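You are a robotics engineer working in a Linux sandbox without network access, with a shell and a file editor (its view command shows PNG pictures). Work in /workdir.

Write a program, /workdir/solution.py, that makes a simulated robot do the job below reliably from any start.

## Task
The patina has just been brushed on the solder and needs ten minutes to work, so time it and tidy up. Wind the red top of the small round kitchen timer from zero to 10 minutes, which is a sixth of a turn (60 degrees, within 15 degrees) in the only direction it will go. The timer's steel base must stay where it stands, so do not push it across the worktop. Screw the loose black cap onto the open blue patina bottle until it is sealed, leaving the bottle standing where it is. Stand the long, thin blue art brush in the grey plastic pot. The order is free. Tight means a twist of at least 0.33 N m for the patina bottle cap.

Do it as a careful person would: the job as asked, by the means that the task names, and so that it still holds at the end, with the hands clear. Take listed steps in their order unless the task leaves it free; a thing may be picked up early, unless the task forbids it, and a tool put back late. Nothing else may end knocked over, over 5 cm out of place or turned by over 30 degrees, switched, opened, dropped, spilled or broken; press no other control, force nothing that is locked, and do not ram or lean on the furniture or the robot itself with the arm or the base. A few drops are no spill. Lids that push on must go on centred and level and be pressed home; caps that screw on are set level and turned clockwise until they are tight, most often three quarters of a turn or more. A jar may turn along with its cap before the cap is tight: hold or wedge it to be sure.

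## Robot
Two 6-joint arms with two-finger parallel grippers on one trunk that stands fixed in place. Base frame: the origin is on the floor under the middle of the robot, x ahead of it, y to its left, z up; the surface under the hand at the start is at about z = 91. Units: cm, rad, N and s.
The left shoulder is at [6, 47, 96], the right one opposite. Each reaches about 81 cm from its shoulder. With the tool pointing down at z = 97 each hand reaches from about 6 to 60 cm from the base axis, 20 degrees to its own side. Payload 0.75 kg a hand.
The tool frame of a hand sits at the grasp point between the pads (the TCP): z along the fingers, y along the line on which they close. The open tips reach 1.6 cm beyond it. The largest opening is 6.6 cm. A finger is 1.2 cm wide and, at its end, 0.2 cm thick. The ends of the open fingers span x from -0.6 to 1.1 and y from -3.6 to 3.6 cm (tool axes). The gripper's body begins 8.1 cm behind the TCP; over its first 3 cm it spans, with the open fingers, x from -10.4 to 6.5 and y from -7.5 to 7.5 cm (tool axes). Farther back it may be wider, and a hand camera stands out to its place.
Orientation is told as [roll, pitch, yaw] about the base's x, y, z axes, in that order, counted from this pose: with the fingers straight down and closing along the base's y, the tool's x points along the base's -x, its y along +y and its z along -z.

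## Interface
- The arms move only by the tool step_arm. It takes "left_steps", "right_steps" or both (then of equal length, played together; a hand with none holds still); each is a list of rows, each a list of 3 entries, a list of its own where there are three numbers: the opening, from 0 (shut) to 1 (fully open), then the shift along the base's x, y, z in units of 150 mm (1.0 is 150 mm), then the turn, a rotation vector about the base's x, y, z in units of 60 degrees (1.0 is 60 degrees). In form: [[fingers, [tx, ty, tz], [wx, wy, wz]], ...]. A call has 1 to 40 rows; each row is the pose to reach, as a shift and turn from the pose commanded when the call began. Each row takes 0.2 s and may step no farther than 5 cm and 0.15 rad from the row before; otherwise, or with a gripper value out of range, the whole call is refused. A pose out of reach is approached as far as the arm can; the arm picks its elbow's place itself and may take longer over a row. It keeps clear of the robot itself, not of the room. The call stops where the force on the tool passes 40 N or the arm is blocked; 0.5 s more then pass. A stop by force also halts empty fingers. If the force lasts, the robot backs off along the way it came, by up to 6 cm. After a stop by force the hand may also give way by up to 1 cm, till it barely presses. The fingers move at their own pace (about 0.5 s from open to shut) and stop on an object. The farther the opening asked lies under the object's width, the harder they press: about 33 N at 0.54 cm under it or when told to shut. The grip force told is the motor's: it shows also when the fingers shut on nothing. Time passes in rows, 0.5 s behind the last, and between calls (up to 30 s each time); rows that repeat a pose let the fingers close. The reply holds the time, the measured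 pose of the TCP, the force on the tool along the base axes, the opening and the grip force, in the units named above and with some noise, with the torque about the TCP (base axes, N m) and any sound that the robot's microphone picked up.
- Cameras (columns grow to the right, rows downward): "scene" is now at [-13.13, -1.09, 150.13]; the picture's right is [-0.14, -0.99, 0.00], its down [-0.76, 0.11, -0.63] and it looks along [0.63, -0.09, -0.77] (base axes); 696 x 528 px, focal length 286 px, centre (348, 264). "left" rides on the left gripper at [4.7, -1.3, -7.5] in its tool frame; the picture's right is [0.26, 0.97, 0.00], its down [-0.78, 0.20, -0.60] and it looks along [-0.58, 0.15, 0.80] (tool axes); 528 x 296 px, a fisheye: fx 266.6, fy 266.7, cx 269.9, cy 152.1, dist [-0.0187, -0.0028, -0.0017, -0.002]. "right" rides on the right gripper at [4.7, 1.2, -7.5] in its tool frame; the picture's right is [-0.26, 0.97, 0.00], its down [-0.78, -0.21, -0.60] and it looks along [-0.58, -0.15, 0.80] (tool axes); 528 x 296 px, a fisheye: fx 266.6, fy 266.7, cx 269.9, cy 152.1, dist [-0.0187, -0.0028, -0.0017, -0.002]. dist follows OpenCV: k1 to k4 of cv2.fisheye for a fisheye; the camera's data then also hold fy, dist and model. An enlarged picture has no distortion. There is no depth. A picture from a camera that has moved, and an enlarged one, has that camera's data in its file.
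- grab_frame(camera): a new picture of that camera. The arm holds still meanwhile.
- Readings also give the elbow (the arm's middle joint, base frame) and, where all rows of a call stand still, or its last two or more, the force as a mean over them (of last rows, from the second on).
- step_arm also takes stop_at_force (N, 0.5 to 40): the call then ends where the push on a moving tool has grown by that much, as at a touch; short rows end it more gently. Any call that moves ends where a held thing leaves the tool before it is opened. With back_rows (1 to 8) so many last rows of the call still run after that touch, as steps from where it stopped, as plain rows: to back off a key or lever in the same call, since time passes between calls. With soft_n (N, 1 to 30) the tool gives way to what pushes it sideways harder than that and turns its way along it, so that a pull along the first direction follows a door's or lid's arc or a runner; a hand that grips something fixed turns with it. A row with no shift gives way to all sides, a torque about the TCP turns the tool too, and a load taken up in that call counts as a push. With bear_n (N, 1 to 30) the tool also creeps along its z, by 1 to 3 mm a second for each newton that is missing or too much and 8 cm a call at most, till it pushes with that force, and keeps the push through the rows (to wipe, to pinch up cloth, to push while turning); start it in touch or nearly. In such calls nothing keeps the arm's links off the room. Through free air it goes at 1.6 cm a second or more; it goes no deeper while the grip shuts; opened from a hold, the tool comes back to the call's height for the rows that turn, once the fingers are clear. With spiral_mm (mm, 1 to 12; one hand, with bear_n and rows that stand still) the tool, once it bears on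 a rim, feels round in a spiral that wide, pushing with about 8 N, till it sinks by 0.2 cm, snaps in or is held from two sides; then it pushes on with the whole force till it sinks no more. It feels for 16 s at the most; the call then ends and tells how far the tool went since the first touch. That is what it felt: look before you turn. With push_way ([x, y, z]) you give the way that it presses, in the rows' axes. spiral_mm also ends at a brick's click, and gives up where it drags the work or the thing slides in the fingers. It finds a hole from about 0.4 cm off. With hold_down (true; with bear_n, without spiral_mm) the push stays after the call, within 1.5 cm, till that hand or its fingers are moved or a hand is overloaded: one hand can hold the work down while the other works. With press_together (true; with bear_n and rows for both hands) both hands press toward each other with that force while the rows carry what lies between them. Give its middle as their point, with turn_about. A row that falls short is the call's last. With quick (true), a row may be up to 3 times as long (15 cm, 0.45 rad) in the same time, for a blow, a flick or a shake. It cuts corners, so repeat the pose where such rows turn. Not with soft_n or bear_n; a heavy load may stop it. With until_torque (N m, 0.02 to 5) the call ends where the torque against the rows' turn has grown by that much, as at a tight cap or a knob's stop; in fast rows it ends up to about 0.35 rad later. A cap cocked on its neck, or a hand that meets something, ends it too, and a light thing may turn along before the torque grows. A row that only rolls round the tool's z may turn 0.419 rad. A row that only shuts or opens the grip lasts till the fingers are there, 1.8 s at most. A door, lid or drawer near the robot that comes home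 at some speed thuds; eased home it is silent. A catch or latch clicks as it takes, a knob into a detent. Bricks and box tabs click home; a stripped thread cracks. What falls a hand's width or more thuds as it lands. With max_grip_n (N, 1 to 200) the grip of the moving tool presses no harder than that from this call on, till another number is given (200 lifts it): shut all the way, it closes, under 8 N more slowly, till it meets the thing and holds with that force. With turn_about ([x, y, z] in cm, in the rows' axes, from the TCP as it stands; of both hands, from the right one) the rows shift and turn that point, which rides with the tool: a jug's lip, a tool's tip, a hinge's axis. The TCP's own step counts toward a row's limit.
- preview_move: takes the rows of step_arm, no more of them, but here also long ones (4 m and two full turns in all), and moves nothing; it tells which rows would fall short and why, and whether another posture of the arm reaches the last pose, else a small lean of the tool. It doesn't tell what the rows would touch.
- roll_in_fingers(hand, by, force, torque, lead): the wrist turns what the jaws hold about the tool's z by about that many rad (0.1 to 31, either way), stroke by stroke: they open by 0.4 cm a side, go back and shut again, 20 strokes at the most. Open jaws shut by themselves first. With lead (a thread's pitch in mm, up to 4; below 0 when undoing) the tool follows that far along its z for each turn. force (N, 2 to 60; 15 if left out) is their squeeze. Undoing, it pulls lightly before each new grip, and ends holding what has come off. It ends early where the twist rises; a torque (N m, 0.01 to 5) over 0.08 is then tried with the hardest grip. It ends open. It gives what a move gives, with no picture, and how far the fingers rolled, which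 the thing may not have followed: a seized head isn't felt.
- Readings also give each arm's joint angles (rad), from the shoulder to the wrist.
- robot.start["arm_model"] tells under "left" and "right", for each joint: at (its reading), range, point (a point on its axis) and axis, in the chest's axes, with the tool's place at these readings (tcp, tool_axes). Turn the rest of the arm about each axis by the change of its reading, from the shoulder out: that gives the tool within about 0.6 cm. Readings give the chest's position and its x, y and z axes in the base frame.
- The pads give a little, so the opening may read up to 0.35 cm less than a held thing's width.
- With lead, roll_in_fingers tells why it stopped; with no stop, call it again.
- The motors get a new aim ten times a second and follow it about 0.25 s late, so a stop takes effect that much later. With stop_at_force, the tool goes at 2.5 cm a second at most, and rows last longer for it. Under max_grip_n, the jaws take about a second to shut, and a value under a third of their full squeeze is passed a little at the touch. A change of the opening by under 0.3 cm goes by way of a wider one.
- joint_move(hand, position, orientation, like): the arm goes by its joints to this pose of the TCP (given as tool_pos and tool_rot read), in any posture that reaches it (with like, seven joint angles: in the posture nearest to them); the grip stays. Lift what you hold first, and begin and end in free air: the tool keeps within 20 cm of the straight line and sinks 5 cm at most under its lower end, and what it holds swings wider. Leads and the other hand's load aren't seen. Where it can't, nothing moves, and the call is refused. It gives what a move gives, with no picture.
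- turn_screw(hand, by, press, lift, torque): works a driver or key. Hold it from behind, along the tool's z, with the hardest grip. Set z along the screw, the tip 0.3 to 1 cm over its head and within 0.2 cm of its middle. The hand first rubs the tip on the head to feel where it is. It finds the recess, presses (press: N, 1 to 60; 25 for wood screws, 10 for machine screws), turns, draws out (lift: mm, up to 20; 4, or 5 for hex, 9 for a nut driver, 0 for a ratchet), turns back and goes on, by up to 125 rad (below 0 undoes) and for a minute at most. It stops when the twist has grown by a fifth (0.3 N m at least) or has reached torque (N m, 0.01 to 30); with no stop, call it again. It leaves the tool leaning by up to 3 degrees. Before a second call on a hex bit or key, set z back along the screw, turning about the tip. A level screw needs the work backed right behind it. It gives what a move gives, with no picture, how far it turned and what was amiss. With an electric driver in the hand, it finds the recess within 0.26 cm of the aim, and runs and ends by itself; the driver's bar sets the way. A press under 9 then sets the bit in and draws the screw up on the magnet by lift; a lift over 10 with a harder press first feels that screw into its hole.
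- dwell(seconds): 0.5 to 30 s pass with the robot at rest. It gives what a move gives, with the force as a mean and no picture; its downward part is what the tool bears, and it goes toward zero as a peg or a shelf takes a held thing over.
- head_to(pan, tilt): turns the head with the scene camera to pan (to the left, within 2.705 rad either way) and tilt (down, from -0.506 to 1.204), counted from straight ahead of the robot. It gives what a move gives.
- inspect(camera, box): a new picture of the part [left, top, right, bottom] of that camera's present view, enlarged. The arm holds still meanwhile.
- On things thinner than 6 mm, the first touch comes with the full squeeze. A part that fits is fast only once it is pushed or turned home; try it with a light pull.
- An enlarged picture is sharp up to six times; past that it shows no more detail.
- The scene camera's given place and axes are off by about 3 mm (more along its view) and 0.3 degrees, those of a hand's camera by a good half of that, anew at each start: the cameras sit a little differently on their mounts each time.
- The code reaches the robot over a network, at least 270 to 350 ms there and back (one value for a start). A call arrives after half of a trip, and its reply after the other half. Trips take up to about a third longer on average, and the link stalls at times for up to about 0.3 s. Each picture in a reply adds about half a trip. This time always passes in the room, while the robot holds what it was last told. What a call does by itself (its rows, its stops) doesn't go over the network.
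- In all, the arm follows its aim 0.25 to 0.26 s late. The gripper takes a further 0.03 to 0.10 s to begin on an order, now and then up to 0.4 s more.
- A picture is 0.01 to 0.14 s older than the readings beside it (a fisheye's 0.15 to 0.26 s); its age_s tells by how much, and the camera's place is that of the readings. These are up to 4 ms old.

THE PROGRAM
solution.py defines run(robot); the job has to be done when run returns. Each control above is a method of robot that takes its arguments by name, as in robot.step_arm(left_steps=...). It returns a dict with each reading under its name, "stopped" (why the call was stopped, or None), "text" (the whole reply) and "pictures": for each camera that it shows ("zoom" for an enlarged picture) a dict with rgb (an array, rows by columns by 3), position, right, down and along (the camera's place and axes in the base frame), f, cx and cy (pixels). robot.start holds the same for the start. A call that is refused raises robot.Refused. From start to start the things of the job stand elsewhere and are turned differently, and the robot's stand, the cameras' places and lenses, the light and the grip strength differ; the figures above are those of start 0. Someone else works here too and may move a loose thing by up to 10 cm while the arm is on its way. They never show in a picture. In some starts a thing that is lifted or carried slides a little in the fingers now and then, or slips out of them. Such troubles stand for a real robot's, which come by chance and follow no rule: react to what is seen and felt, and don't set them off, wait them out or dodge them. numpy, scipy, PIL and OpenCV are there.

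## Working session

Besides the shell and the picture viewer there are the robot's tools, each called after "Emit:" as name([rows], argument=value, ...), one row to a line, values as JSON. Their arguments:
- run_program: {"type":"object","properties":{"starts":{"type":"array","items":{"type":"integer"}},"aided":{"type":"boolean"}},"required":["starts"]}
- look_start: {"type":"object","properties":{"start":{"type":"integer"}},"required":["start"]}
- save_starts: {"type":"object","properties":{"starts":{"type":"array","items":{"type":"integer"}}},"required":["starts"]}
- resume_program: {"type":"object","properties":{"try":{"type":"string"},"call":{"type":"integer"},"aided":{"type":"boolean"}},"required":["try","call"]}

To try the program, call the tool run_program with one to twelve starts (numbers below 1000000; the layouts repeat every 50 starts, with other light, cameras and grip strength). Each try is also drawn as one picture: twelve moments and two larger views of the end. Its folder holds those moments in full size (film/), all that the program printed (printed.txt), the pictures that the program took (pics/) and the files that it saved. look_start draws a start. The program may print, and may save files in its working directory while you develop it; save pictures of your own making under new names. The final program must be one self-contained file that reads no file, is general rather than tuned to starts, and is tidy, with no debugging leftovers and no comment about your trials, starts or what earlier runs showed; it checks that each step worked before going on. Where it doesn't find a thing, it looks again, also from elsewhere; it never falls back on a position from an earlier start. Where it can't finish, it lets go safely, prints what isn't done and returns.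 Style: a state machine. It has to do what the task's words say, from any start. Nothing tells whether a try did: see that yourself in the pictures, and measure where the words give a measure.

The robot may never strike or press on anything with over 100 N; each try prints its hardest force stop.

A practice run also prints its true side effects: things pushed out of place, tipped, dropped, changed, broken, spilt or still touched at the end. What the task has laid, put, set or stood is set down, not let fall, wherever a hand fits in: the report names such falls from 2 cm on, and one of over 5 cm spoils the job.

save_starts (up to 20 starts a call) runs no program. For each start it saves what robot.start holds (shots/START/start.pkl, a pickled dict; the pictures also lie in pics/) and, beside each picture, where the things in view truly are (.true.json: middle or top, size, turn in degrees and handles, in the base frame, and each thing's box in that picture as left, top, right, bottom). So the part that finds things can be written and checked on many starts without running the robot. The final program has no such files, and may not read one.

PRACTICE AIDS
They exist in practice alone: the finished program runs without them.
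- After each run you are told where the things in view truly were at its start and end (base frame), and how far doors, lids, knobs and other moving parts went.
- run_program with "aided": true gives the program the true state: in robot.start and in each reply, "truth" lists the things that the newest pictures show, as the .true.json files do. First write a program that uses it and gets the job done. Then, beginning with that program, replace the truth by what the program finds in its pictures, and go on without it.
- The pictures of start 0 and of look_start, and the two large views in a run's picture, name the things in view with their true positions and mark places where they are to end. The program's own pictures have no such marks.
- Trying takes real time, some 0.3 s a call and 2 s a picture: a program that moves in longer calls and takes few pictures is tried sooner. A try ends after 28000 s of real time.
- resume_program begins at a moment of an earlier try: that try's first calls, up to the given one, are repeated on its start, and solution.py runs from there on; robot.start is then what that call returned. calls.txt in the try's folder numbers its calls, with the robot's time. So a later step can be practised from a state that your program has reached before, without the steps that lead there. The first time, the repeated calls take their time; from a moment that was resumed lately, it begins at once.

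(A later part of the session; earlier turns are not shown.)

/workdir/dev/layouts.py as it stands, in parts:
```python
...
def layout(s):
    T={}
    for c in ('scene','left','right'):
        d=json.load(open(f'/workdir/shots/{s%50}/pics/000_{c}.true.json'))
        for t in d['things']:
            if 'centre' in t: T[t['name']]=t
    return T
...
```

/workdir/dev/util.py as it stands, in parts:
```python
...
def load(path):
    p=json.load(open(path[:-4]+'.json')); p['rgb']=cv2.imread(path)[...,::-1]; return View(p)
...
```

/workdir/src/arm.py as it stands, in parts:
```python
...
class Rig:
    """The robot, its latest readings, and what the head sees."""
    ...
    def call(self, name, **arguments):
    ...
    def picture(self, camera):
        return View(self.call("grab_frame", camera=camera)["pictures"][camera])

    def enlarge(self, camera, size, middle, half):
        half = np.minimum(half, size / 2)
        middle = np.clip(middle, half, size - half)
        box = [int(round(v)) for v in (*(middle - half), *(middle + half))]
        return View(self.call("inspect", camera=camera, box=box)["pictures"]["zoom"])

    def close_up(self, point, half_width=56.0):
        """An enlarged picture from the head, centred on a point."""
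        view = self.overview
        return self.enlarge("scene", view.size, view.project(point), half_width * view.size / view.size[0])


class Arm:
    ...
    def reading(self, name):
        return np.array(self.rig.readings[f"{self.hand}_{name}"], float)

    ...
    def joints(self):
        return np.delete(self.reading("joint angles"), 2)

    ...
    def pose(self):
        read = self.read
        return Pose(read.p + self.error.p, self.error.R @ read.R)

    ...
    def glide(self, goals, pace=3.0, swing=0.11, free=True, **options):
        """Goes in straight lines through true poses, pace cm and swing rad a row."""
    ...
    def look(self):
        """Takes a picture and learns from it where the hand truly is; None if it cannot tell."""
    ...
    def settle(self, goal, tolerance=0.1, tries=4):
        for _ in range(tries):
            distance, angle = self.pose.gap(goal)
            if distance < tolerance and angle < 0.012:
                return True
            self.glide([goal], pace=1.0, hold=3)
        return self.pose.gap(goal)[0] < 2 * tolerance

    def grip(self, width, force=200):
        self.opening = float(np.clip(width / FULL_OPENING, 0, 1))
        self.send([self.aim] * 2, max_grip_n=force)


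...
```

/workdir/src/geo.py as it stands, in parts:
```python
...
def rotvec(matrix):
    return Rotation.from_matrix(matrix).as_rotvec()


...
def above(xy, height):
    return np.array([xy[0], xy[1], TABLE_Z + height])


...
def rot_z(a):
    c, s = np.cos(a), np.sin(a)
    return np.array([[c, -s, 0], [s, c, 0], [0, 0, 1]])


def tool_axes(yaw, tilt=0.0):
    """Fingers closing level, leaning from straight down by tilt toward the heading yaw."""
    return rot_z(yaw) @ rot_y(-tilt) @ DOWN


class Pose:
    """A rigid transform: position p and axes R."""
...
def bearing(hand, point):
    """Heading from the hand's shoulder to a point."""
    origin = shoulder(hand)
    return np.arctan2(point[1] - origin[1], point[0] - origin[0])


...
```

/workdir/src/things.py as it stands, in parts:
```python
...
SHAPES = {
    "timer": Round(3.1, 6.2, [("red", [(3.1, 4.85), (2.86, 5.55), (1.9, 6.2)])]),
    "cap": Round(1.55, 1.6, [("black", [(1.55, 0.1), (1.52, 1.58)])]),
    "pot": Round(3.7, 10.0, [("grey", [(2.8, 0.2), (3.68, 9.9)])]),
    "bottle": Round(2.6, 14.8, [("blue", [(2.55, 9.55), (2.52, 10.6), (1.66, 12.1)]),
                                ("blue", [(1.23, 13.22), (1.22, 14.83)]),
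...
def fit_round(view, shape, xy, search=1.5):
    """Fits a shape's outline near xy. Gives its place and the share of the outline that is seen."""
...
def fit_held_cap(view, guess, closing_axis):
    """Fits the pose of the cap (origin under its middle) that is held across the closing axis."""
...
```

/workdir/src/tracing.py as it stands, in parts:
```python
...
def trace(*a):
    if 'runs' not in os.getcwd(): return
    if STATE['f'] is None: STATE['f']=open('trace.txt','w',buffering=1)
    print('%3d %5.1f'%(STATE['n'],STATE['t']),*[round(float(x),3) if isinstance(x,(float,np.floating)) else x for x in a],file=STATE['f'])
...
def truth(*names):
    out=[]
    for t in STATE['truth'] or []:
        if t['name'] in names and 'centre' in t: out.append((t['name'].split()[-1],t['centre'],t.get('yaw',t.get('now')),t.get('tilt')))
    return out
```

```bash
cd /workdir && cat src/arm.py src/tracing.py dev/exp6.py dev/util.py dev/layouts.py
```

```text
from things import *  # DEV

# ---------------------------------------------------------------- moving the arms

SHIFT_UNIT, TURN_UNIT = 15.0, np.pi / 3
JOINT_STIFFNESS = np.array([400.0, 450.0, 400.0, 150.0, 150.0, 60.0])


class Setback(Exception):
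    """A step did not work out."""


class Rig:
    """The robot, its latest readings, and what the head sees."""

    def __init__(self, robot):
        self.robot = robot
        self.readings = robot.start
        self.worktop = WorktopMap()
        self.overview = None
        self.arms = {hand: Arm(self, hand) for hand in SIDE}

    def call(self, name, **arguments):
        try:
            reply = getattr(self.robot, name)(**arguments)
        except self.robot.Refused as refusal:
            raise Setback(f"{name} was refused: {refusal}") from refusal
        if "left_tool_pos" in reply:
            self.readings = reply
        trace_call(self, name, arguments, reply)  # DEV
        return reply

    def picture(self, camera):
        return View(self.call("grab_frame", camera=camera)["pictures"][camera])

    def enlarge(self, camera, size, middle, half):
        half = np.minimum(half, size / 2)
        middle = np.clip(middle, half, size - half)
        box = [int(round(v)) for v in (*(middle - half), *(middle + half))]
        return View(self.call("inspect", camera=camera, box=box)["pictures"]["zoom"])

    def close_up(self, point, half_width=56.0):
        """An enlarged picture from the head, centred on a point."""
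        view = self.overview
        return self.enlarge("scene", view.size, view.project(point), half_width * view.size / view.size[0])


class Arm:
    """One arm. Goals are true poses; the error of its readings is learnt from its camera."""

    def __init__(self, rig, hand):
        self.rig, self.hand = rig, hand
        self.mount = CAMERA_MOUNT[hand]
        self.aim = self.read
        self.error = Pose(np.zeros(3), np.eye(3))
        self.opening = 1.0
        self.learnt = np.zeros((2, 6))
        self.sense = np.zeros(6)

    def reading(self, name):
        return np.array(self.rig.readings[f"{self.hand}_{name}"], float)

    @property
    def read(self):
        axes = Rotation.from_euler("xyz", self.reading("tool_rot")).as_matrix() @ DOWN
        return Pose(self.reading("tool_pos"), axes)

    @property
    def joints(self):
        return np.delete(self.reading("joint angles"), 2)

    @property
    def width(self):
        return float(self.reading("gripper_width"))

    @property
    def pose(self):
        read = self.read
        return Pose(read.p + self.error.p, self.error.R @ read.R)

    def as_read(self, pose):
        return Pose(pose.p - self.error.p, self.error.R.T @ pose.R)

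    def solve(self, pose, near=None):
        """Joint angles for a true pose, in the posture nearest to the present one."""
        near = self.joints if near is None else near
        options = postures(self.hand, self.as_read(pose))
        if not options:
            raise Setback(f"the {self.hand} hand cannot reach {np.round(pose.p, 1)}")
        return min(options, key=lambda q: np.abs(q - near).sum())

    def rows(self, aims):
        rows = [[float(self.opening), ((aim.p - self.aim.p) / SHIFT_UNIT).tolist(),
                 (rotvec(aim.R @ self.aim.R.T) / TURN_UNIT).tolist()] for aim in aims]
        self.aim = aims[-1]
        return rows

    def send(self, aims, **options):
        """Plays commanded poses as rows; gives the reason if the robot stopped short."""
        aims = subdivide([self.aim] + list(aims), 4.5, 0.14)
        for first in range(0, len(aims), 21):
            rows = {f"{self.hand}_steps": self.rows(aims[first:first + 21])}
            stopped = self.rig.call("step_arm", **rows, **options)["stopped"]
            if stopped:
                self.aim = self.read
                return stopped
        return None

    def command(self, q, sense=0.0, press=0.0):
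        """The pose to command so that joints turning in this sense stop at q, bearing down so hard."""
        elbow, wrist, tool = arm_points(self.hand, q)
        outward = heading(-SIDE[self.hand] * q[0])
        r_elbow, r_wrist, r_tool = [(p - shoulder(self.hand)) @ outward for p in (elbow, wrist, tool.p)]
        backward = [3, 6 + 0.45 * r_wrist + 0.3 * r_tool, 6 + 0.3 * (r_tool - r_elbow), 3, 4, 2]
        trail = np.array([backward, [-2, 2, 0, -2, -3, -3]]) / 1000 + self.learnt
        share = (1 + sense) / 2
        q_aim = q - (1 - share) * trail[0] - share * trail[1]
        if press:
            lever = np.array([arm_points(self.hand, q + step)[2].p[2] - tool.p[2] for step in np.eye(6) * 0.01])
            q_aim = q_aim - press * lever / JOINT_STIFFNESS
        return arm_points(self.hand, q_aim)[2]

    def follow(self, path, hold=1, press=0.0, **options):
        """Goes through joint angles, leading each joint by what its friction holds it back."""
        aims, last, sense = [], self.joints, np.zeros(6)
        for q in path:
            moving = np.abs(q - last) > 0.0012
            sense = np.where(moving, np.sign(q - last), sense)
            last = np.where(moving, q, last)
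            aims.append(self.command(q, sense, press))
        self.sense = sense
        return self.send(aims + aims[-1:] * hold + [self.command(path[-1], 0.0, press)], **options)

    def glide(self, goals, pace=3.0, swing=0.11, free=True, **options):
        """Goes in straight lines through true poses, pace cm and swing rad a row."""
        path, q = [], self.joints
        for pose in subdivide([self.pose] + list(goals), pace, swing):
            q = self.solve(pose, q)
            path.append(q)
        stopped = self.follow(path, **options)
        trace("   glide", self.hand, np.round((self.joints - q) * 1000).astype(int), self.sense.astype(int), self.pose.p - goals[-1].p)  # DEV
        if free and not stopped and pace <= 1.5:
            miss = np.clip(self.joints - q, -0.008, 0.008)
            self.learnt += 0.35 * miss * np.array([self.sense < 0, self.sense > 0])
        return stopped

    def look(self):
        """Takes a picture and learns from it where the hand truly is; None if it cannot tell."""
        view = self.rig.picture(self.hand)
        read = view.pose @ CAMERA_MOUNT[self.hand].inv()
        view.pose = Pose(read.p + self.error.p, self.error.R @ read.R) @ self.mount
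        view.located = self.rig.worktop.locate(view)
        if view.located:
            true = view.pose @ self.mount.inv()
            self.error = Pose(true.p - read.p, true.R @ read.R.T)
        trace("   look", self.hand, view.located, self.error.p, np.degrees(rotvec(self.error.R)), self.rig.worktop.info)  # DEV
        return view

    def settle(self, goal, tolerance=0.1, tries=4):
        for _ in range(tries):
            distance, angle = self.pose.gap(goal)
            if distance < tolerance and angle < 0.012:
                return True
            self.glide([goal], pace=1.0, hold=3)
        return self.pose.gap(goal)[0] < 2 * tolerance

    def grip(self, width, force=200):
        self.opening = float(np.clip(width / FULL_OPENING, 0, 1))
        self.send([self.aim] * 2, max_grip_n=force)


def subdivide(poses, pace, swing):
    """The poses after the first, with more between them so that no step is too long."""
    steps = []
    for a, b in zip(poses, poses[1:]):
        distance, angle = a.gap(b)
        count = max(1, int(np.ceil(max(distance / pace, angle / swing))))
        steps += [a.toward(b, (i + 1) / count) for i in range(count)]
    return steps

import numpy as np, os, pickle
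np.set_printoptions(precision=2,suppress=True,linewidth=250)
STATE={'n':0,'t':0,'f':None,'truth':None}
def trace(*a):
    if 'runs' not in os.getcwd(): return
    if STATE['f'] is None: STATE['f']=open('trace.txt','w',buffering=1)
    print('%3d %5.1f'%(STATE['n'],STATE['t']),*[round(float(x),3) if isinstance(x,(float,np.floating)) else x for x in a],file=STATE['f'])
KNOWN=('t:','left_','right_','chest','head pan','left joints','right joints','taken')
def trace_call(rig,name,args,reply):
    STATE['n']+=1; STATE['t']=reply.get('t',STATE['t'])
    if 'truth' in reply: STATE['truth']=reply['truth']
    extra=[l for l in reply['text'].split('\n') if not l.startswith(KNOWN) and 'times; it has' not in l]
    if extra or reply.get('stopped'): trace('  !',name,reply.get('stopped'),extra)
def truth(*names):
    out=[]
    for t in STATE['truth'] or []:
        if t['name'] in names and 'centre' in t: out.append((t['name'].split()[-1],t['centre'],t.get('yaw',t.get('now')),t.get('tilt')))
    return out
import sys,pickle,os
sys.path[:0]=['/workdir/dev','/workdir/src']
from arm import *
from tracing import truth
from layouts import layout
N={'timer':'kitchen timer','bottle':'patina bottle','cap':'patina bottle cap','pot':'brush pot'}
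def setup(robot):
    start=int(os.getcwd().split('start')[-1]); T=layout(start)
    rig=Rig(robot); rig.worktop.info=None
    for h,a in rig.arms.items():
        P=Pose([25,55*SIDE[h],120],DOWN); rig.call('joint_move',hand=h,position=P.p.tolist(),orientation=[0,0,0]); a.aim=P
    rig.call('head_to',pan=0,tilt=0.8); rig.overview=rig.picture('scene')
    for P in ([42,30,91],[42,0,91],[42,-28,91],[68,33,91]): rig.worktop.add(rig.close_up(P,rig.overview.focal[0]*.28))
    X={n:fit_round(rig.close_up(T[N[n]]['centre']),SHAPES[n],T[N[n]]['centre'])[0] for n in N}
    return rig,X
def run(robot):
    rig,X=setup(robot); a=rig.arms['right']; c=X['cap']; b=X['bottle']
    def st(tag):
        rig.close_up(a.pose.p); trace(tag,a.pose.p,np.degrees(Rotation.from_matrix(a.pose.R@DOWN.T).as_euler('xyz')),'w',a.width,a.reading('ft_force'),a.reading('moment'),truth('patina bottle','patina bottle cap'))
    def held(H):
        v=rig.enlarge('right',np.array([528,296]),np.array([270,125]),np.array([100,100])); v.pose=a.mount
        G,q=fit_held_cap(v,H,EY); trace('held',G.p,np.degrees(rotvec(G.R@DOWN)),q); v.pose=a.pose@a.mount; return G,v
    R=tool_axes(np.arctan2(*(b-c)[::-1])-np.pi/2)
    a.glide([Pose(above(c,22),R)]); a.look()
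    a.opening=.8
    a.glide([Pose(above(c,6),R)],pace=1.5); v=a.look(); trace('cap',c,fit_round(v,SHAPES['cap'],c))
    c2=c-R[:2,0]*.25
    a.settle(Pose(above(c2,4),R))
    g=Pose(above(c2,1.85),R); a.glide([g],pace=.7,hold=3); a.look(); a.settle(g); st('before')
    H=a.pose.inv()@Pose(above(c,0),R@DOWN); trace('H',H.p); held(H)
    a.grip(0); st('gripped'); a.look(); held(H)
    a.glide([Pose(above(c,21),R)],pace=2); a.look(); st('lifted'); H,v=held(H)
    R=rot_z(bearing('right',b)+.5); H=Pose(H.p,DOWN)
    G=lambda z,ang=0:Pose(above(b,z),rot_z(ang)@R)@H.inv()
    a.glide([G(19)]); a.look()
    a.glide([G(16)],pace=1,hold=3); a.look(); _,v=held(H); b2=fit_round(v,SHAPES['bottle'],b,.6); trace('bottle',b,b2); b=b2[0]
    a.settle(G(15.15),.06,6); st('over')
    for z in (14.5,14.1,13.7):
        a.glide([G(z)],pace=.2,hold=3,free=False); st('down %.1f'%z)
    z=(a.pose@H).p[2]-91
    for k in range(1,8):
        a.glide([G(z-.1-k*.02,-.48*k)],free=False,press=5); st('turn %d'%k)
    a.look()
    for k in range(2):
        rig.call('roll_in_fingers',hand='right',by=6,force=40,torque=0.45,lead=3); st('roll')
import sys,pickle,time,json,glob,os
sys.path.insert(0,'/workdir/src'); sys.path.insert(0,'/workdir/dev')
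from things import *
np.set_printoptions(precision=2,suppress=True,linewidth=200,floatmode='fixed',sign=' ')
def load(path):
    p=json.load(open(path[:-4]+'.json')); p['rgb']=cv2.imread(path)[...,::-1]; return View(p)
def circ(xy,r,h,n=72):
    a=np.linspace(0,2*np.pi,n); return np.c_[xy[0]+r*np.cos(a),xy[1]+r*np.sin(a),np.full(n,91+h)]
def draw(v,curves,k=1,col=(0,255,0),crop=None):
    im=cv2.resize(v.rgb[...,::-1],None,fx=k,fy=k,interpolation=cv2.INTER_CUBIC); A=[]
    for c in curves:
        px=(v.project(c)+.5)*k-.5; A.append(px)
        for p in px: cv2.circle(im,tuple(np.round(np.clip(p,-1e4,1e4)*16).astype(int).tolist()),10,col,-1,cv2.LINE_AA,4)
    if crop:
        A=np.concatenate(A); lo=np.maximum(A.min(0)-crop,0).astype(int); hi=(A.max(0)+crop).astype(int); im=im[lo[1]:hi[1],lo[0]:hi[0]]
    return im
def mont(ims,cols,out='/workdir/pics/m1.png'):
    h=max(i.shape[0] for i in ims); w=max(i.shape[1] for i in ims); rows=(len(ims)+cols-1)//cols
    M=np.zeros((rows*h,cols*w,3),np.uint8)
    for k,i in enumerate(ims):
        if i.ndim==2: i=np.dstack([i]*3)
        r,c=divmod(k,cols); M[r*h:r*h+i.shape[0],c*w:c*w+i.shape[1]]=i
    cv2.imwrite(out,M)
import json,numpy as np
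def layout(s):
    T={}
    for c in ('scene','left','right'):
        d=json.load(open(f'/workdir/shots/{s%50}/pics/000_{c}.true.json'))
        for t in d['things']:
            if 'centre' in t: T[t['name']]=t
    return T
if __name__=='__main__':
  for s in range(40):
    T=layout(s); P={n:np.array(T[n]['centre'][:2]) for n in T}
    L=lambda n:np.linalg.norm(P[n]-[6,47]); R=lambda n:np.linalg.norm(P[n]-[6,-47]); D=lambda a,b:np.linalg.norm(P[a]-P[b])
    t,b,c,u,p='kitchen timer','patina bottle','patina bottle cap','patina brush','brush pot'
    print('%2d tim L%3.0f R%3.0f | bot L%3.0f R%3.0f | bru L%3.0f pot L%3.0f | t-b %2.0f t-p %2.0f b-c %4.1f b-p %2.0f'%(s,L(t),R(t),L(b),R(b),L(u),L(p),D(t,b),D(t,p),D(b,c),D(b,p)))
```

View /workdir/start0/pics/000_scene.png

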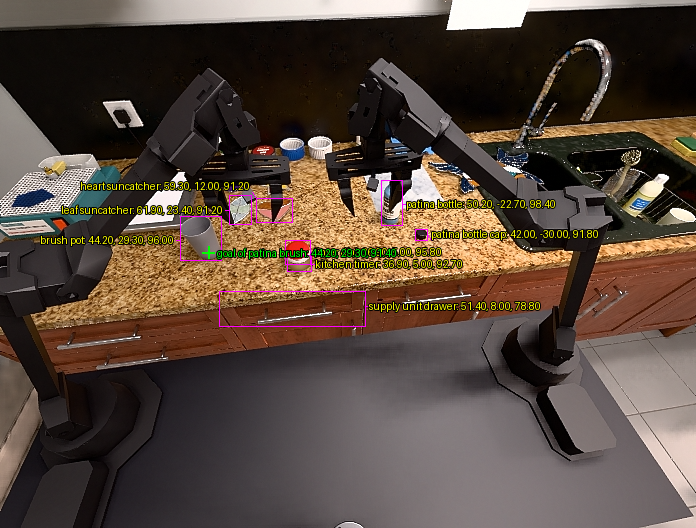

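```bash
cd /workdir && cat runs/011_start1/trace.txt | cut -c1-260 | tail -45; python3 dev/layouts.py; cat shots/0/pics/000_scene.true.json | python3 -c "
import json,sys
d=json.load(sys.stdin)
for t in d['things']: print(t)
print([k for k in d])"
```

```text
 24  30.2 gripped [ 36.13 -24.66  92.8 ] [ 0.04 -0.28 33.68] w 2.95 [-2.3 -1.   0. ] [-0.18  0.1  -0.01] [('bottle', [30.4, -15.2, 98.4], 90.0, 0), ('cap', [36.9, -24.9, 91.9], -90.0, 0)]
 25  30.2    look right True [-0.87 -0.06 -0.2 ] [ 1.3   2.44 -2.47] (206, 187, 0.0015)
 26  30.2 held [0.14 0.06 1.89] [-0.07  0.96 -0.1 ] 0.903
 27  35.2    glide right [-2 -7 10 -1 -3 -2] [-1  1 -1  1  1 -1] [-0.07 -0.2   0.01]
 28  35.2    look right True [-0.95  0.01 -0.41] [ 1.42  2.27 -0.94] (220, 174, 0.0013)
 29  35.2 lifted [ 35.77 -24.98 111.8 ] [-0.1  -0.41 35.23] w 2.92 [-4.8 -3.9 -5.2] [ 0.15 -0.12  0.01] [('bottle', [30.4, -15.2, 98.4], 90.0, 0), ('cap', [36.6, -25.2, 111.1], -89.0, 0)]
 30  35.2 held [0.1  0.05 1.91] [-0.07  0.1  -0.1 ] 0.914
 31  39.8    glide right [-1  5 -8 -3 -2  1] [ 1  1 -1 -1  1 -1] [0.2  0.11 0.01]
 32  39.8    look right True [-0.89 -0.11 -0.35] [ 0.67  2.56 -0.83] (238, 208, 0.001)
 33  43.2    glide right [ 1  2  1 -2 -6  0] [ 1 -1  1  1 -1  1] [ 0.05  0.1  -0.14]
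 34  43.2    look right True [-0.87 -0.08 -0.33] [ 0.65  2.6  -1.12] (262, 250, 0.0009)
 35  43.2 held [0.12 0.06 1.88] [0. 0. 0.] 0.925
 35  43.2 bottle [ 29.45 -15.16] (array([ 29.46, -15.17]), 0.4427083333333333)
 36  46.6    glide right [ 0  0  4 -1 -5 -3] [ 0 -1  1  1 -1 -1] [-0.03  0.05 -0.09]
 37  48.5    glide right [ 0  0 -3 -2 -1 -1] [ 0  0 -1  0  1  1] [0.11 0.01 0.11]
 38  50.3    glide right [ 0  0 -1 -2  2 -1] [0 0 1 1 1 0] [ 0.03 -0.07  0.02]
 39  52.2    glide right [ 0  0  3 -1 -3 -1] [ 0  0  1  1 -1  0] [ 0.02  0.   -0.06]
 40  54.2    glide right [ 0  0 -1 -1 -3 -1] [ 0  0 -1  0  1  0] [0.07 0.05 0.04]
 41  56.2    glide right [ 0 -2  3 -1  4 -1] [0 0 1 0 1 0] [-0.06 -0.1  -0.02]
 42  56.2 over [ 29.47 -15.17 108.04] [ 0.08  0.2  82.2 ] w 2.92 [-0.7 -0.6 -1.5] [-0.22  0.15  0.01] [('bottle', [30.4, -15.2, 98.4], 90.0, 0), ('cap', [30.3, -15.4, 107.3], -42.0, 0)]
 43  59.2    glide right [ 0  1 -3 -1  0  1] [ 0  0  1  0 -1  1] [0.04 0.07 0.06]
 44  59.2 down 14.5 [ 29.57 -15.   107.47] [-0.03 -0.2  82.07] w 2.92 [ 7.  11.   6.9] [-0.31  0.18 -0.05] [('bottle', [30.4, -15.2, 98.4], 90.0, 0), ('cap', [30.4, -15.3, 106.7], -42.0, 0)]
 45  62.0    glide right [ 0  2 -1 -1  0  1] [ 0 -1  1  1 -1  0] [ 0.06  0.01 -0.01]
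 46  62.0 down 14.1 [ 29.59 -15.06 107.  ] [-0.03 -0.03 82.08] w 2.92 [ 2.   2.3 -0.2] [ 0.09  0.02 -0.01] [('bottle', [30.4, -15.2, 98.4], 90.0, 0), ('cap', [30.4, -15.4, 106.2], -42.0, 0)]
 47  64.6    glide right [ 0 -2  4 -1  2  0] [ 0 -1  1  0 -1  0] [-0.05 -0.1   0.04]
 48  64.6 down 13.7 [ 29.48 -15.17 106.65] [-0.03  0.08 82.2 ] w 2.92 [-7.6 -8.1 -9.9] [ 0.21 -0.29 -0.01] [('bottle', [30.3, -15.4, 98.4], 90.0, 0), ('cap', [30.3, -15.5, 105.9], -42.0, 0)]
 49  67.3    glide right [ 1  2 -2 -2 -1  0] [-1  1 -1  0 -1  1] [0.04 0.04 0.02]
 50  67.3 turn 1 [ 29.6  -15.08 106.55] [-0.07 -0.03 54.72] w 2.92 [4.1 5.2 4.1] [ 0.21 -0.07  0.07] [('bottle', [30.3, -15.3, 98.4], 90.0, 0), ('cap', [30.4, -15.4, 105.7], -70.0, 0)]
 51  70.1    glide right [ 0  0  3  5 -1  1] [-1 -1  1  1 -1  1] [-0.05  0.06 -0.08]
 52  70.1 turn 2 [ 29.52 -15.11 106.43] [ 0.3   0.1  27.27] w 2.92 [1.8 4.3 1. ] [ 0.33 -0.09  0.05] [('bottle', [30.1, -15.5, 98.4], 65.0, 1), ('cap', [30.2, -15.5, 105.7], -97.0, 1)]
 53  73.0    glide right [ 1  2  0 -1  0  0] [ 0 -1  0 -1  1  1] [-0.01  0.05 -0.06]
 54  73.0 turn 3 [ 29.55 -15.17 106.43] [-0.01 -0.04 -0.1 ] w 2.92 [2.7 2.  1.5] [ 0.01 -0.13  0.05] [('bottle', [30.3, -15.4, 98.4], 38.0, 0), ('cap', [30.3, -15.4, 105.7], -125.0, 0)]
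 55  75.9    glide right [ 1 -2  4  1 -3 -2] [ 0 -1  1  0 -1  1] [-0.01 -0.02 -0.05]
 56  75.9 turn 4 [ 29.51 -15.28 106.42] [  0.09   0.03 -27.63] w 2.92 [-2.9 -3.1 -3.5] [ 0.18 -0.23  0.03] [('bottle', [30.3, -15.5, 98.4], 17.0, 0), ('cap', [30.3, -15.5, 105.6], -152.0, 0)]
 57  78.6    glide right [-2 -1  1  1  2 -3] [ 0  0  0 -1  1  1] [-0.02 -0.09 -0.03]
 58  78.6 turn 5 [ 29.45 -15.37 106.42] [ -0.25  -0.08 -55.17] w 2.92 [-4.6 -6.8 -6.4] [ 0.29 -0.25  0.05] [('bottle', [30.2, -15.6, 98.4], -8.0, 0), ('cap', [30.2, -15.6, 105.7], -180.0, 0)]
 59  81.5    glide right [-1  0  1 -1 -3 -6] [ 1  0  1 -1 -1  1] [ 0.09 -0.01 -0.02]
 60  81.5 turn 6 [ 29.51 -15.29 106.41] [  0.04  -0.02 -82.51] w 2.92 [5.  4.7 4.1] [ 0.21 -0.06  0.04] [('bottle', [30.3, -15.5, 98.4], -27.0, 0), ('cap', [30.3, -15.5, 105.6], 153.0, 0)]
 61  84.2    glide right [ 0  0  0 -1  0 -3] [1 0 1 0 1 1] [ 0.03  0.02 -0.  ]
 62  84.2 turn 7 [ 29.4  -15.23 106.41] [   0.02   -0.03 -110.16] w 2.92 [4.1 6.8 5.8] [-0.18  0.03 -0.01] [('bottle', [30.2, -15.5, 98.4], -52.0, 0), ('cap', [30.2, -15.5, 105.6], 125.0, 0)]
 63  84.2    look right True [-1.02 -0.44 -0.33] [ 0.62  2.92 -1.3 ] (135, 126, 0.0011)
 64 136.1   ! roll_in_fingers None ['fingers rolled: 6.004', 'strokes: 5']
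 65 136.1 roll [ 29.39 -15.75 106.31] [  -0.3     0.05 -101.79] w 4.48 [1.6 2.  1.9] [-0.13 -0.01  0.01] [('bottle', [30.5, -16.2, 98.4], 27.0, 0), ('cap', [30.5, -16.2, 105.6], 143.0, 0)]
 66 174.6   ! roll_in_fingers the arm has no room for the strokes ['fingers rolled: 2.147', 'strokes: 5', 'stopped: the arm has no room for the strokes']
 67 174.6 roll [ 29.43 -15.62 106.35] [  -0.58    0.69 -102.63] w 2.94 [ 8.5 12.  11.8] [-0.12  0.35  0.02] [('bottle', [30.1, -15.4, 98.4], -86.0, 2), ('cap', [30.3, -15.5, 105.6], 20.0, 2)]
 0 tim L 52 R 60 | bot L 83 R 50 | bru L 63 pot L 42 | t-b 31 t-p 25 b-c 11.0 b-p 52
 1 tim L 59 R 61 | bot L 67 R 40 | bru L 51 pot L 31 | t-b 21 t-p 34 b-c 11.8 b-p 50
 2 tim L 57 R 65 | bot L 65 R 53 | bru L 58 pot L 41 | t-b 13 t-p 18 b-c 18.2 b-p 29
 3 tim L 67 R 60 | bot L 77 R 33 | bru L 63 pot L 40 | t-b 27 t-p 43 b-c 10.5 b-p 65
 4 tim L 41 R 64 | bot L 80 R 45 | bru L 57 pot L 37 | t-b 39 t-p 19 b-c  7.8 b-p 52
 5 tim L 46 R 57 | bot L 69 R 59 | bru L 58 pot L 44 | t-b 25 t-p 21 b-c 22.1 b-p 29
 6 tim L 48 R 75 | bot L 66 R 44 | bru L 58 pot L 37 | t-b 32 t-p 16 b-c 12.2 b-p 31
 7 tim L 54 R 64 | bot L 71 R 37 | bru L 57 pot L 26 | t-b 28 t-p 36 b-c  6.7 b-p 61
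 8 tim L 61 R 62 | bot L 61 R 45 | bru L 58 pot L 49 | t-b 18 t-p 13 b-c 17.2 b-p 25
 9 tim L 48 R 61 | bot L 60 R 48 | bru L 61 pot L 42 | t-b 14 t-p 17 b-c 20.8 b-p 30
10 tim L 66 R 59 | bot L 68 R 44 | bru L 58 pot L 27 | t-b 15 t-p 42 b-c 10.8 b-p 47
11 tim L 54 R 66 | bot L 73 R 46 | bru L 63 pot L 34 | t-b 24 t-p 26 b-c  8.5 b-p 50
12 tim L 64 R 41 | bot L 80 R 27 | bru L 60 pot L 32 | t-b 18 t-p 38 b-c 10.2 b-p 55
13 tim L 51 R 53 | bot L 65 R 56 | bru L 58 pot L 51 | t-b 18 t-p 19 b-c 20.1 b-p 19
14 tim L 62 R 49 | bot L 75 R 33 | bru L 63 pot L 45 | t-b 18 t-p 42 b-c 13.1 b-p 60
15 tim L 44 R 62 | bot L 69 R 58 | bru L 58 pot L 38 | t-b 25 t-p 20 b-c 21.4 b-p 36
16 tim L 57 R 64 | bot L 66 R 40 | bru L 58 pot L 33 | t-b 24 t-p 37 b-c 12.9 b-p 56
17 tim L 56 R 47 | bot L 73 R 35 | bru L 60 pot L 31 | t-b 18 t-p 39 b-c  7.3 b-p 56
18 tim L 62 R 56 | bot L 73 R 44 | bru L 58 pot L 48 | t-b 14 t-p 16 b-c  7.4 b-p 29
19 tim L 57 R 57 | bot L 74 R 34 | bru L 58 pot L 30 | t-b 24 t-p 28 b-c  6.6 b-p 49
20 tim L 66 R 59 | bot L 82 R 41 | bru L 60 pot L 45 | t-b 22 t-p 24 b-c  9.8 b-p 37
21 tim L 70 R 59 | bot L 70 R 35 | bru L 60 pot L 54 | t-b 25 t-p 17 b-c 17.5 b-p 30
22 tim L 54 R 60 | bot L 59 R 53 | bru L 58 pot L 33 | t-b  7 t-p 33 b-c 21.2 b-p 40
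23 tim L 60 R 72 | bot L 70 R 48 | bru L 48 pot L 39 | t-b 24 t-p 21 b-c  7.4 b-p 35
24 tim L 58 R 72 | bot L 61 R 53 | bru L 57 pot L 31 | t-b 19 t-p 27 b-c 14.8 b-p 32
25 tim L 56 R 64 | bot L 68 R 50 | bru L 57 pot L 37 | t-b 17 t-p 35 b-c  9.9 b-p 51
26 tim L 72 R 45 | bot L 91 R 41 | bru L 60 pot L 42 | t-b 19 t-p 34 b-c  8.5 b-p 53
27 tim L 52 R 69 | bot L 71 R 34 | bru L 58 pot L 34 | t-b 36 t-p 18 b-c 10.0 b-p 43
28 tim L 60 R 57 | bot L 65 R 45 | bru L 59 pot L 44 | t-b 12 t-p 21 b-c 18.7 b-p 32
29 tim L 48 R 59 | bot L 68 R 54 | bru L 58 pot L 35 | t-b 20 t-p 20 b-c 17.4 b-p 37
30 tim L 51 R 68 | bot L 81 R 44 | bru L 58 pot L 31 | t-b 36 t-p 20 b-c  6.7 b-p 53
31 tim L 54 R 49 | bot L 71 R 40 | bru L 58 pot L 49 | t-b 17 t-p 24 b-c  7.1 b-p 35
32 tim L 56 R 65 | bot L 74 R 34 | bru L 63 pot L 35 | t-b 31 t-p 23 b-c 12.2 b-p 49
33 tim L 54 R 52 | bot L 72 R 48 | bru L 58 pot L 39 | t-b 18 t-p 25 b-c 10.7 b-p 39
34 tim L 76 R 63 | bot L 89 R 27 | bru L 66 pot L 41 | t-b 38 t-p 36 b-c 10.6 b-p 60
35 tim L 64 R 53 | bot L 81 R 45 | bru L 59 pot L 35 | t-b 18 t-p 33 b-c  9.8 b-p 51
36 tim L 60 R 45 | bot L 73 R 38 | bru L 60 pot L 47 | t-b 13 t-p 29 b-c 14.7 b-p 39
37 tim L 38 R 67 | bot L 59 R 46 | bru L 58 pot L 31 | t-b 24 t-p 22 b-c 19.2 b-p 45
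38 tim L 56 R 62 | bot L 71 R 41 | bru L 58 pot L 39 | t-b 22 t-p 28 b-c  7.5 b-p 49
39 tim L 48 R 64 | bot L 65 R 45 | bru L 58 pot L 30 | t-b 21 t-p 28 b-c 13.8 b-p 49
{'name': 'timer dial', 'centre': [36.9, 5.0, 95.8], 'moves': 'turns', 'axis': [0.0, 0.0, -1.0], 'pivot': [36.9, 5.0, 94.9], 'now': 0.0, 'shut_open': [0.0, 355.0], 'box': [285, 240, 310, 264]}
{'name': 'patina bottle', 'centre': [50.2, -22.7, 98.4], 'size': [5.2, 5.2, 14.8], 'yaw': -128.0, 'tilt': 0, 'foot_top_z': [91.0, 105.8], 'box': [381, 180, 402, 225]}
{'name': 'patina brush', 'centre': [68.0, 33.5, 91.5], 'size': [22.5, 0.9, 1.0], 'yaw': -2.0, 'tilt': 0, 'foot_top_z': [91.0, 92.0]}
{'name': 'brush pot', 'top': [44.2, 29.3, 91.4], 'size': [3.9, 3.9], 'yaw': -25.0}
{'name': 'kitchen timer', 'centre': [36.9, 5.0, 92.7], 'size': [6.2, 6.2, 3.4], 'yaw': 146.0, 'tilt': 0, 'foot_top_z': [91.0, 94.4], 'box': [287, 255, 311, 271]}
{'name': 'brush pot', 'centre': [44.2, 29.3, 96.0], 'size': [7.4, 7.2, 10.0], 'yaw': -25.0, 'tilt': 0, 'foot_top_z': [91.0, 101.0], 'box': [180, 216, 221, 260]}
{'name': 'patina bottle cap', 'centre': [42.0, -30.0, 91.8], 'size': [3.1, 3.1, 1.6], 'yaw': -90.0, 'tilt': 0, 'foot_top_z': [91.0, 92.6], 'box': [415, 229, 427, 240]}
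{'name': 'heart suncatcher', 'centre': [59.3, 12.0, 91.2], 'size': [11.0, 10.7, 0.5], 'yaw': -82.0, 'tilt': 0, 'foot_top_z': [91.0, 91.5], 'box': [256, 198, 292, 222]}
{'name': 'leaf suncatcher', 'centre': [61.9, 23.4, 91.2], 'size': [7.8, 14.4, 0.5], 'yaw': -96.0, 'tilt': 0, 'foot_top_z': [91.0, 91.5], 'box': [229, 195, 251, 224]}
{'name': 'supply unit drawer', 'centre': [51.4, 8.0, 78.8], 'handles': [[26.7, 8.0, 80.4]], 'moves': 'slides', 'axis': [-1.0, 0.0, 0.0], 'now': 0.0, 'shut_open': [0.0, 47.5], 'box': [219, 291, 365, 326]}
['time_s', 'things']
```

```bash
cd /workdir && cat > dev/common.py <<'EOF'
import sys,pickle,os
sys.path[:0]=['/workdir/dev','/workdir/src']
from arm import *
from tracing import truth
from layouts import layout
N={'timer':'kitchen timer','bottle':'patina bottle','cap':'patina bottle cap','pot':'brush pot'}
def setup(robot):
    start=int(os.getcwd().split('start')[-1]); T=layout(start)
    rig=Rig(robot); rig.worktop.info=None
    for h,a in rig.arms.items():
        P=Pose([25,55*SIDE[h],120],DOWN); rig.call('joint_move',hand=h,position=P.p.tolist(),orientation=[0,0,0]); a.aim=P
    rig.call('head_to',pan=0,tilt=0.8); rig.overview=rig.picture('scene')
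    for P in ([42,30,91],[42,0,91],[42,-28,91],[68,33,91]): rig.worktop.add(rig.close_up(P,rig.overview.focal[0]*.28))
    X={n:fit_round(rig.close_up(T[N[n]]['centre']),SHAPES[n],T[N[n]]['centre'])[0] for n in N}
    return rig,X
def cap_on(rig,X,start_ang=.5):
    a=rig.arms['right']; c=X['cap']; b=X['bottle']
    def st(tag,pic=False):
        if pic: rig.close_up(a.pose.p)
        trace(tag,a.pose.p,np.degrees(Rotation.from_matrix(a.pose.R@DOWN.T).as_euler('xyz')),'w',a.width,a.reading('ft_force'),a.reading('moment'),a.joints[5],truth('patina bottle','patina bottle cap'))
    def held(H):
        v=rig.enlarge('right',np.array([528,296]),np.array([270,125]),np.array([100,100])); v.pose=a.mount
        G,q=fit_held_cap(v,H,EY); trace('held',G.p,np.degrees(rotvec(G.R@DOWN)),q); v.pose=a.pose@a.mount; return G,v
    R=tool_axes(np.arctan2(*(b-c)[::-1])-np.pi/2)
    a.glide([Pose(above(c,22),R)]); a.look()
    a.opening=.8
    a.glide([Pose(above(c,6),R)],pace=1.5); v=a.look(); trace('cap',c,fit_round(v,SHAPES['cap'],c))
    c2=c-R[:2,0]*.25
    a.settle(Pose(above(c2,4),R))
    g=Pose(above(c2,1.85),R); a.glide([g],pace=.7,hold=3); a.look(); a.settle(g)
    H=a.pose.inv()@Pose(above(c,0),R@DOWN)
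    a.grip(0)
    a.glide([Pose(above(c,21),R)],pace=2); a.look(); H,v=held(H)
    R=rot_z(bearing('right',b)+start_ang); H=Pose(H.p,DOWN)
    G=lambda z,ang=0:Pose(above(b,z),rot_z(ang)@R)@H.inv()
    a.glide([G(19)]); a.look()
    a.glide([G(16)],pace=1,hold=3); a.look(); _,v=held(H); b2=fit_round(v,SHAPES['bottle'],b,.6); trace('bottle',b,b2); b=b2[0]
    a.settle(G(15.15),.06,6); st('over')
    for z in (14.5,13.7):
        a.glide([G(z)],pace=.2,hold=3,free=False); st('down %.1f'%z,True)
    return a,G,st
EOF
cat > dev/exp7.py <<'EOF'
import sys
sys.path[:0]=['/workdir/dev','/workdir/src']
from common import *
def run(robot):
    rig,X=setup(robot); a,G,st=cap_on(rig,X,1.5)
    z=(a.pose@H0(G)).p[2]-91
    for stroke in range(4):
        press=(12,22,28,28)[stroke]
        for k in range(0,7):
            s=a.glide([G(z-.15,-.5*k)],free=False,press=press); st('turn %d %d'%(stroke,k),True)
        a.glide([G(z-.15,-3)],free=False); a.grip(5)
        a.glide([G(z-.15,-1.5),G(z-.15,0)]); a.look(); a.settle(G(z-.15,0)); a.grip(0); st('regrip',True)
    a.grip(5); a.glide([G(20,0)])
def H0(G):
    return G(0).inv()@Pose([0,0,91],np.eye(3))
EOF
cp dev/exp7.py solution.py
```

```text
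(no output)
```

Emit:
run_program(starts=[1], aided=true)

```text
start 1: the program ran to its end; ended at 192 s after 125 calls; force stops 0; side effects: none; picture: runs/012_start1/film.png
truly, at the start (base frame, cm): timer dial middle [43.3, 1.8, 95.8], turned to 0.0 degrees (shut 0.0, open 355.0); patina bottle middle [30.4, -15.2, 98.4], turned 90.0 degrees; patina brush middle [56.1, 40.3, 91.5], turned 178.0 degrees; brush pot top [33.9, 34.5, 91.4], turned 90.0 degrees; kitchen timer middle [43.3, 1.8, 92.7], turned -168.0 degrees; brush pot middle [33.9, 34.5, 96.0], turned 90.0 degrees; patina bottle cap middle [37.0, -25.0, 91.8], turned -90.0 degrees; heart suncatcher middle [54.3, 17.0, 91.2], turned -82.0 degrees; leaf suncatcher middle [56.9, 28.4, 91.2], turned -96.0 degrees; supply unit drawer middle [46.4, 13.0, 78.8], slid to 0.0 (shut 0.0, open 47.5)
truly, at the end (base frame, cm): timer dial middle [43.3, 1.8, 95.8], turned to 0.0 degrees (shut 0.0, open 355.0); patina bottle middle [30.5, -15.6, 98.4], turned 10.0 degrees; patina brush middle [56.1, 40.3, 91.5], turned 178.0 degrees; brush pot top [33.9, 34.5, 91.4], turned 90.0 degrees; kitchen timer middle [43.3, 1.8, 92.7], turned -168.0 degrees; patina bottle cap middle [30.5, -15.6, 105.4], turned 46.0 degrees; brush pot middle [33.9, 34.5, 96.0], turned 90.0 degrees; towel unit drawer middle [46.4, -27.0, 78.8], slid to 0.0 (shut 0.0, open 47.5); grinder switch middle [50.9, 74.4, 95.7], turned to -7.0 degrees (shut -7.0, open 7.0); stained paper towel middle [63.5, -25.5, 91.1], its own corners [[49.3, -14.5, 91.0], [49.9, -37.2, 91.1], [77.7, -36.5, 91.2], [77.1, -13.8, 91.1]], 100% lying open
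truly, parts that move: timer dial turns from 0 (shut) to 355 (open) degrees: 0 at the start, 0 to 0 on the way, 0 at the end; supply unit drawer slides from 0 (shut) to 475 (open) mm: 0 at the start, 0 to 0 on the way, 0 at the end; grinder switch turns from -7 (shut) to 7 (open) degrees: -7 at the start, -7 to -7 on the way, -7 at the end; towel unit drawer slides from 0 (shut) to 475 (open) mm: 0 at the start, 0 to 0 on the way, 0 at the end
```

```bash
cd /workdir && grep -v "glide\|look" runs/012_start1/trace.txt | sed -e "s/'bottle', //; s/'cap', //; s/  */ /g" | cut -c1-220
```

```text
 16 19.4 cap [ 35.93 -24.84] (array([ 35.97, -24.84]), 0.8333333333333334)
 23 30.2 held [0.14 0.05 2.03] [-0.11 -0.05 -0.24] 0.925
 28 39.5 held [0.19 0.05 1.97] [0. 3.44 0. ] 0.925
 28 39.5 bottle [ 29.45 -15.16] (array([ 29.47, -15.15]), 0.3645833333333333)
 32 48.3 over [ 29.42 -15.05 108.16] [ 0.03 -0.01 139.61] w 2.94 [1.5 2.5 0.4] [-0.02 -0.09 -0.02] -1.524 [([30.4, -15.2, 98.4], 90.0, 0), ([30.5, -15.3, 107.3], 13.0, 0)]
 34 50.8 down 14.5 [ 29.35 -15. 107.61] [ -0.2 -0.13 139.6 ] w 2.94 [-2.7 -4.7 -7.5] [ 0.28 -0.29 -0.05] -1.522 [([30.4, -15.2, 98.4], 90.0, 0), ([30.4, -15.3, 106.7], 13.0, 0)]
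 36 53.9 down 13.7 [ 29.4 -15.06 106.59] [ 0.04 0.11 139.38] w 2.94 [-2.8 -4.3 -6.8] [ 0.35 -0.18 0.04] -1.515 [([30.5, -15.4, 98.4], 90.0, 0), ([30.5, -15.4, 105.7], 13.0, 0)]
 38 55.9 turn 0 0 [ 29.33 -15.14 106.57] [ -0.31 0.1 139.49] w 2.94 [ 0.2 -1.5 5.4] [ 0.31 -0.02 0.06] -1.518 [([30.4, -15.5, 98.4], 90.0, 0), ([30.4, -15.4, 105.6], 13.0, 0)]
 40 58.6 turn 0 1 [ 29.38 -15.09 106.54] [ -0.09 0.01 110.91] w 2.94 [ 3.9 5.9 11.8] [-0.2 0.1 0.05] -1.021 [([30.4, -15.4, 98.4], 90.0, 0), ([30.4, -15.4, 105.6], -16.0, 0)]
 42 61.4 turn 0 2 [ 29.47 -15.05 106.51] [-0.09 -0.19 82.23] w 2.94 [-0.5 1.2 5.8] [ 0.2 -0.24 0.03] -0.522 [([30.4, -15.4, 98.4], 89.0, 0), ([30.5, -15.4, 105.6], -44.0, 0)]
 44 64.1 turn 0 3 [ 29.53 -15.05 106.49] [ 0.09 -0.08 53.62] w 2.94 [ 5.3 7.4 14.9] [-0.39 0.37 0.06] -0.024 [([30.5, -15.4, 98.4], 88.0, 0), ([30.5, -15.4, 105.6], -73.0, 0)]
 46 66.9 turn 0 4 [ 29.5 -15.18 106.45] [ 0.26 -0.15 25.13] w 2.94 [ 0.7 -0.3 3.9] [ 0.32 -0.23 0.07] 0.471 [([30.4, -15.4, 98.4], 87.0, 0), ([30.5, -15.4, 105.5], -102.0, 0)]
 48 69.6 turn 0 5 [ 29.49 -15.19 106.41] [-0.03 -0.01 -3.67] w 2.94 [-0.6 -2.2 1.3] [ 0.35 -0.27 0.05] 0.976 [([30.4, -15.4, 98.4], 86.0, 0), ([30.4, -15.4, 105.5], -130.0, 0)]
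 50 72.4 turn 0 6 [ 29.48 -15.41 106.4 ] [ 0.13 -0.08 -32.29] w 2.94 [-2.4 -4.9 -0.4] [ 0. -0.22 0.04] 1.473 [([30.5, -15.6, 98.4], 78.0, 0), ([30.5, -15.6, 105.5], -159.0, 0)]
 58 87.7 regrip [ 29.42 -15.03 106.41] [ -0.04 0.24 139.47] w 2.97 [ 3.1 1. -0.8] [-0.08 0.11 0.04] -1.52 [([30.5, -15.5, 98.4], 78.0, 1), ([30.6, -15.4, 105.5], -159.0, 1)]
 60 89.7 turn 1 0 [ 29.39 -15.1 106.39] [ -0.16 0.01 139.47] w 2.97 [ 4.4 4.3 14. ] [ 0.36 -0.1 0.02] -1.522 [([30.5, -15.5, 98.4], 78.0, 0), ([30.5, -15.5, 105.5], -159.0, 1)]
 62 92.4 turn 1 1 [ 29.44 -15.09 106.35] [ 0.11 -0.01 110.82] w 2.97 [2.4 0.5 9.6] [ 0.39 -0.32 0.06] -1.023 [([30.5, -15.5, 98.4], 76.0, 0), ([30.5, -15.5, 105.4], 172.0, 1)]
 64 95.1 turn 1 2 [ 29.51 -15.11 106.31] [-0.03 0.14 82.16] w 2.97 [-1.1 -3.3 4.4] [ 0.4 -0.38 0. ] -0.524 [([30.4, -15.6, 98.4], 76.0, 0), ([30.5, -15.6, 105.4], 143.0, 0)]
 66 97.8 turn 1 3 [ 29.56 -15.11 106.28] [-0.16 0.07 53.77] w 2.97 [ 4.5 4.2 13.6] [-0.29 -0.1 0.06] -0.028 [([30.4, -15.5, 98.4], 74.0, 0), ([30.4, -15.6, 105.4], 115.0, 0)]
 68 100.6 turn 1 4 [ 29.74 -15.31 106.28] [-0.18 0.11 25.05] w 2.97 [ 6.5 7.7 16.4] [-0.16 0.04 0.11] 0.464 [([30.6, -15.7, 98.4], 49.0, 0), ([30.6, -15.7, 105.4], 86.0, 0)]
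 70 103.4 turn 1 5 [ 29.59 -15.37 106.29] [-0.29 0.11 -3.46] w 2.97 [ 7. 9.2 18.5] [-0.36 0.43 0.05] 0.965 [([30.4, -15.6, 98.4], 21.0, 0), ([30.4, -15.6, 105.4], 58.0, 0)]
 72 106.2 turn 1 6 [ 29.51 -15.28 106.27] [ -0.19 0.13 -32.26] w 2.97 [ 4.9 6.3 15.1] [-0.14 0. 0.06] 1.47 [([30.3, -15.4, 98.4], -8.0, 0), ([30.3, -15.4, 105.4], 29.0, 0)]
 80 122.2 regrip [ 29.41 -15. 106.36] [ -0.08 0.11 139.46] w 2.97 [3.5 4.1 2.6] [-0.32 0.17 -0.02] -1.522 [([30.6, -15.4, 98.4], -8.0, 0), ([30.6, -15.4, 105.4], 29.0, 0)]
 82 124.2 turn 2 0 [ 29.41 -15.02 106.34] [ -0.08 -0. 139.46] w 2.97 [ 6.1 8.7 20.4] [ 0.13 -0.04 0.04] -1.522 [([30.6, -15.4, 98.4], -8.0, 0), ([30.6, -15.5, 105.4], 29.0, 0)]
 84 126.9 turn 2 1 [ 29.31 -15.11 106.34] [ 0.18 -0.01 111.5 ] w 2.97 [-5.8 -6.8 5.8] [ 0.44 -0.42 0.11] -1.033 [([30.4, -15.6, 98.4], -36.0, 0), ([30.4, -15.7, 105.4], 1.0, 0)]
 86 129.7 turn 2 2 [ 29.48 -15.05 106.33] [ 0.01 0.09 82.5 ] w 2.97 [ 3. 3.4 15.7] [0.24 0.01 0.12] -0.529 [([30.4, -15.6, 98.4], -65.0, 0), ([30.4, -15.6, 105.4], -28.0, 0)]
 88 132.4 turn 2 3 [ 29.52 -15.08 106.33] [ 0.08 0.09 53.82] w 2.97 [ 0.4 0.3 11.5] [ 0.37 -0.33 0.07] -0.031 [([30.4, -15.6, 98.4], -93.0, 0), ([30.4, -15.6, 105.4], -57.0, 0)]
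 90 135.2 turn 2 4 [ 29.43 -15.14 106.33] [ 0.04 0.18 25.51] w 2.97 [ 3.6 7. 18.4] [0. 0.1 0.13] 0.463 [([30.2, -15.5, 98.4], -122.0, 0), ([30.2, -15.5, 105.4], -85.0, 0)]
 92 137.9 turn 2 5 [ 29.42 -15.15 106.33] [-0.02 0.22 -3.35] w 2.97 [ 3.4 4.8 17.6] [0.25 0.13 0.06] 0.967 [([30.2, -15.4, 98.4], -150.0, 0), ([30.2, -15.4, 105.4], -114.0, 0)]
 94 140.8 turn 2 6 [ 29.41 -15.12 106.33] [ 0.02 0.26 -32.15] w 2.97 [ 6.1 9.5 18.5] [0.29 0.1 0.12] 1.47 [([30.2, -15.3, 98.4], -179.0, 0), ([30.2, -15.3, 105.4], -142.0, 0)]
101 154.4 regrip [ 29.42 -15.07 106.49] [ -0.09 0.23 139.46] w 2.93 [-0.3 -1.3 0.4] [-0.02 0.1 0.06] -1.52 [([30.3, -15.4, 98.4], -180.0, 1), ([30.4, -15.3, 105.4], -143.0, 1)]
103 156.3 turn 3 0 [ 29.35 -15.02 106.45] [ -0.09 -0.11 139.51] w 2.93 [ 0.4 0.8 14.7] [ 0.37 -0.36 0.05] -1.52 [([30.3, -15.3, 98.4], -180.0, 1), ([30.3, -15.3, 105.4], -143.0, 1)]
105 159.0 turn 3 1 [ 29.36 -14.97 106.42] [ -0.12 -0.07 111.5 ] w 2.93 [-0.1 -0.4 13. ] [ 0.25 -0.31 0.22] -1.031 [([30.3, -15.2, 98.4], 153.0, 0), ([30.3, -15.2, 105.4], -171.0, 0)]
107 161.8 turn 3 2 [ 29.43 -15.1 106.43] [-0.11 0.08 82.61] w 2.93 [ 2.8 4.5 16.4] [ 0.22 -0.24 0.08] -0.529 [([30.4, -15.3, 98.4], 124.0, 0), ([30.4, -15.3, 105.4], 161.0, 0)]
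109 164.5 turn 3 3 [ 29.54 -15.21 106.43] [-0.15 0. 54.22] w 2.93 [-0.2 -0.1 12.9] [ 0.29 -0.25 0.15] -0.04 [([30.6, -15.4, 98.4], 96.0, 0), ([30.6, -15.5, 105.4], 132.0, 0)]
111 167.3 turn 3 4 [ 29.56 -15.25 106.43] [-0.09 0.06 25.22] w 2.93 [ 0.8 1.7 12.9] [ 0.37 -0.3 0.1 ] 0.466 [([30.6, -15.5, 98.4], 68.0, 0), ([30.6, -15.5, 105.4], 103.0, 0)]
113 170.3 turn 3 5 [ 29.51 -15.27 106.4 ] [-0.07 0.09 -3.24] w 2.93 [ 3.7 5.5 18.7] [0.04 0.06 0.15] 0.963 [([30.5, -15.5, 98.4], 39.0, 0), ([30.5, -15.5, 105.4], 75.0, 0)]
115 173.1 turn 3 6 [ 29.28 -15.5 106.42] [ -0.13 0.02 -31.92] w 2.93 [ 1.8 2.6 16.4] [-0.29 0.27 0.12] 1.464 [([30.3, -15.8, 98.4], 11.0, 0), ([30.3, -15.8, 105.4], 46.0, 0)]
123 188.2 regrip [ 29.47 -14.95 106.35] [ 0.03 0.12 139.57] w 2.96 [ 2.8 2.4 -0.2] [0.15 0.01 0.05] -1.524 [([30.6, -15.5, 98.4], 10.0, 1), ([30.7, -15.4, 105.4], 46.0, 1)]
```

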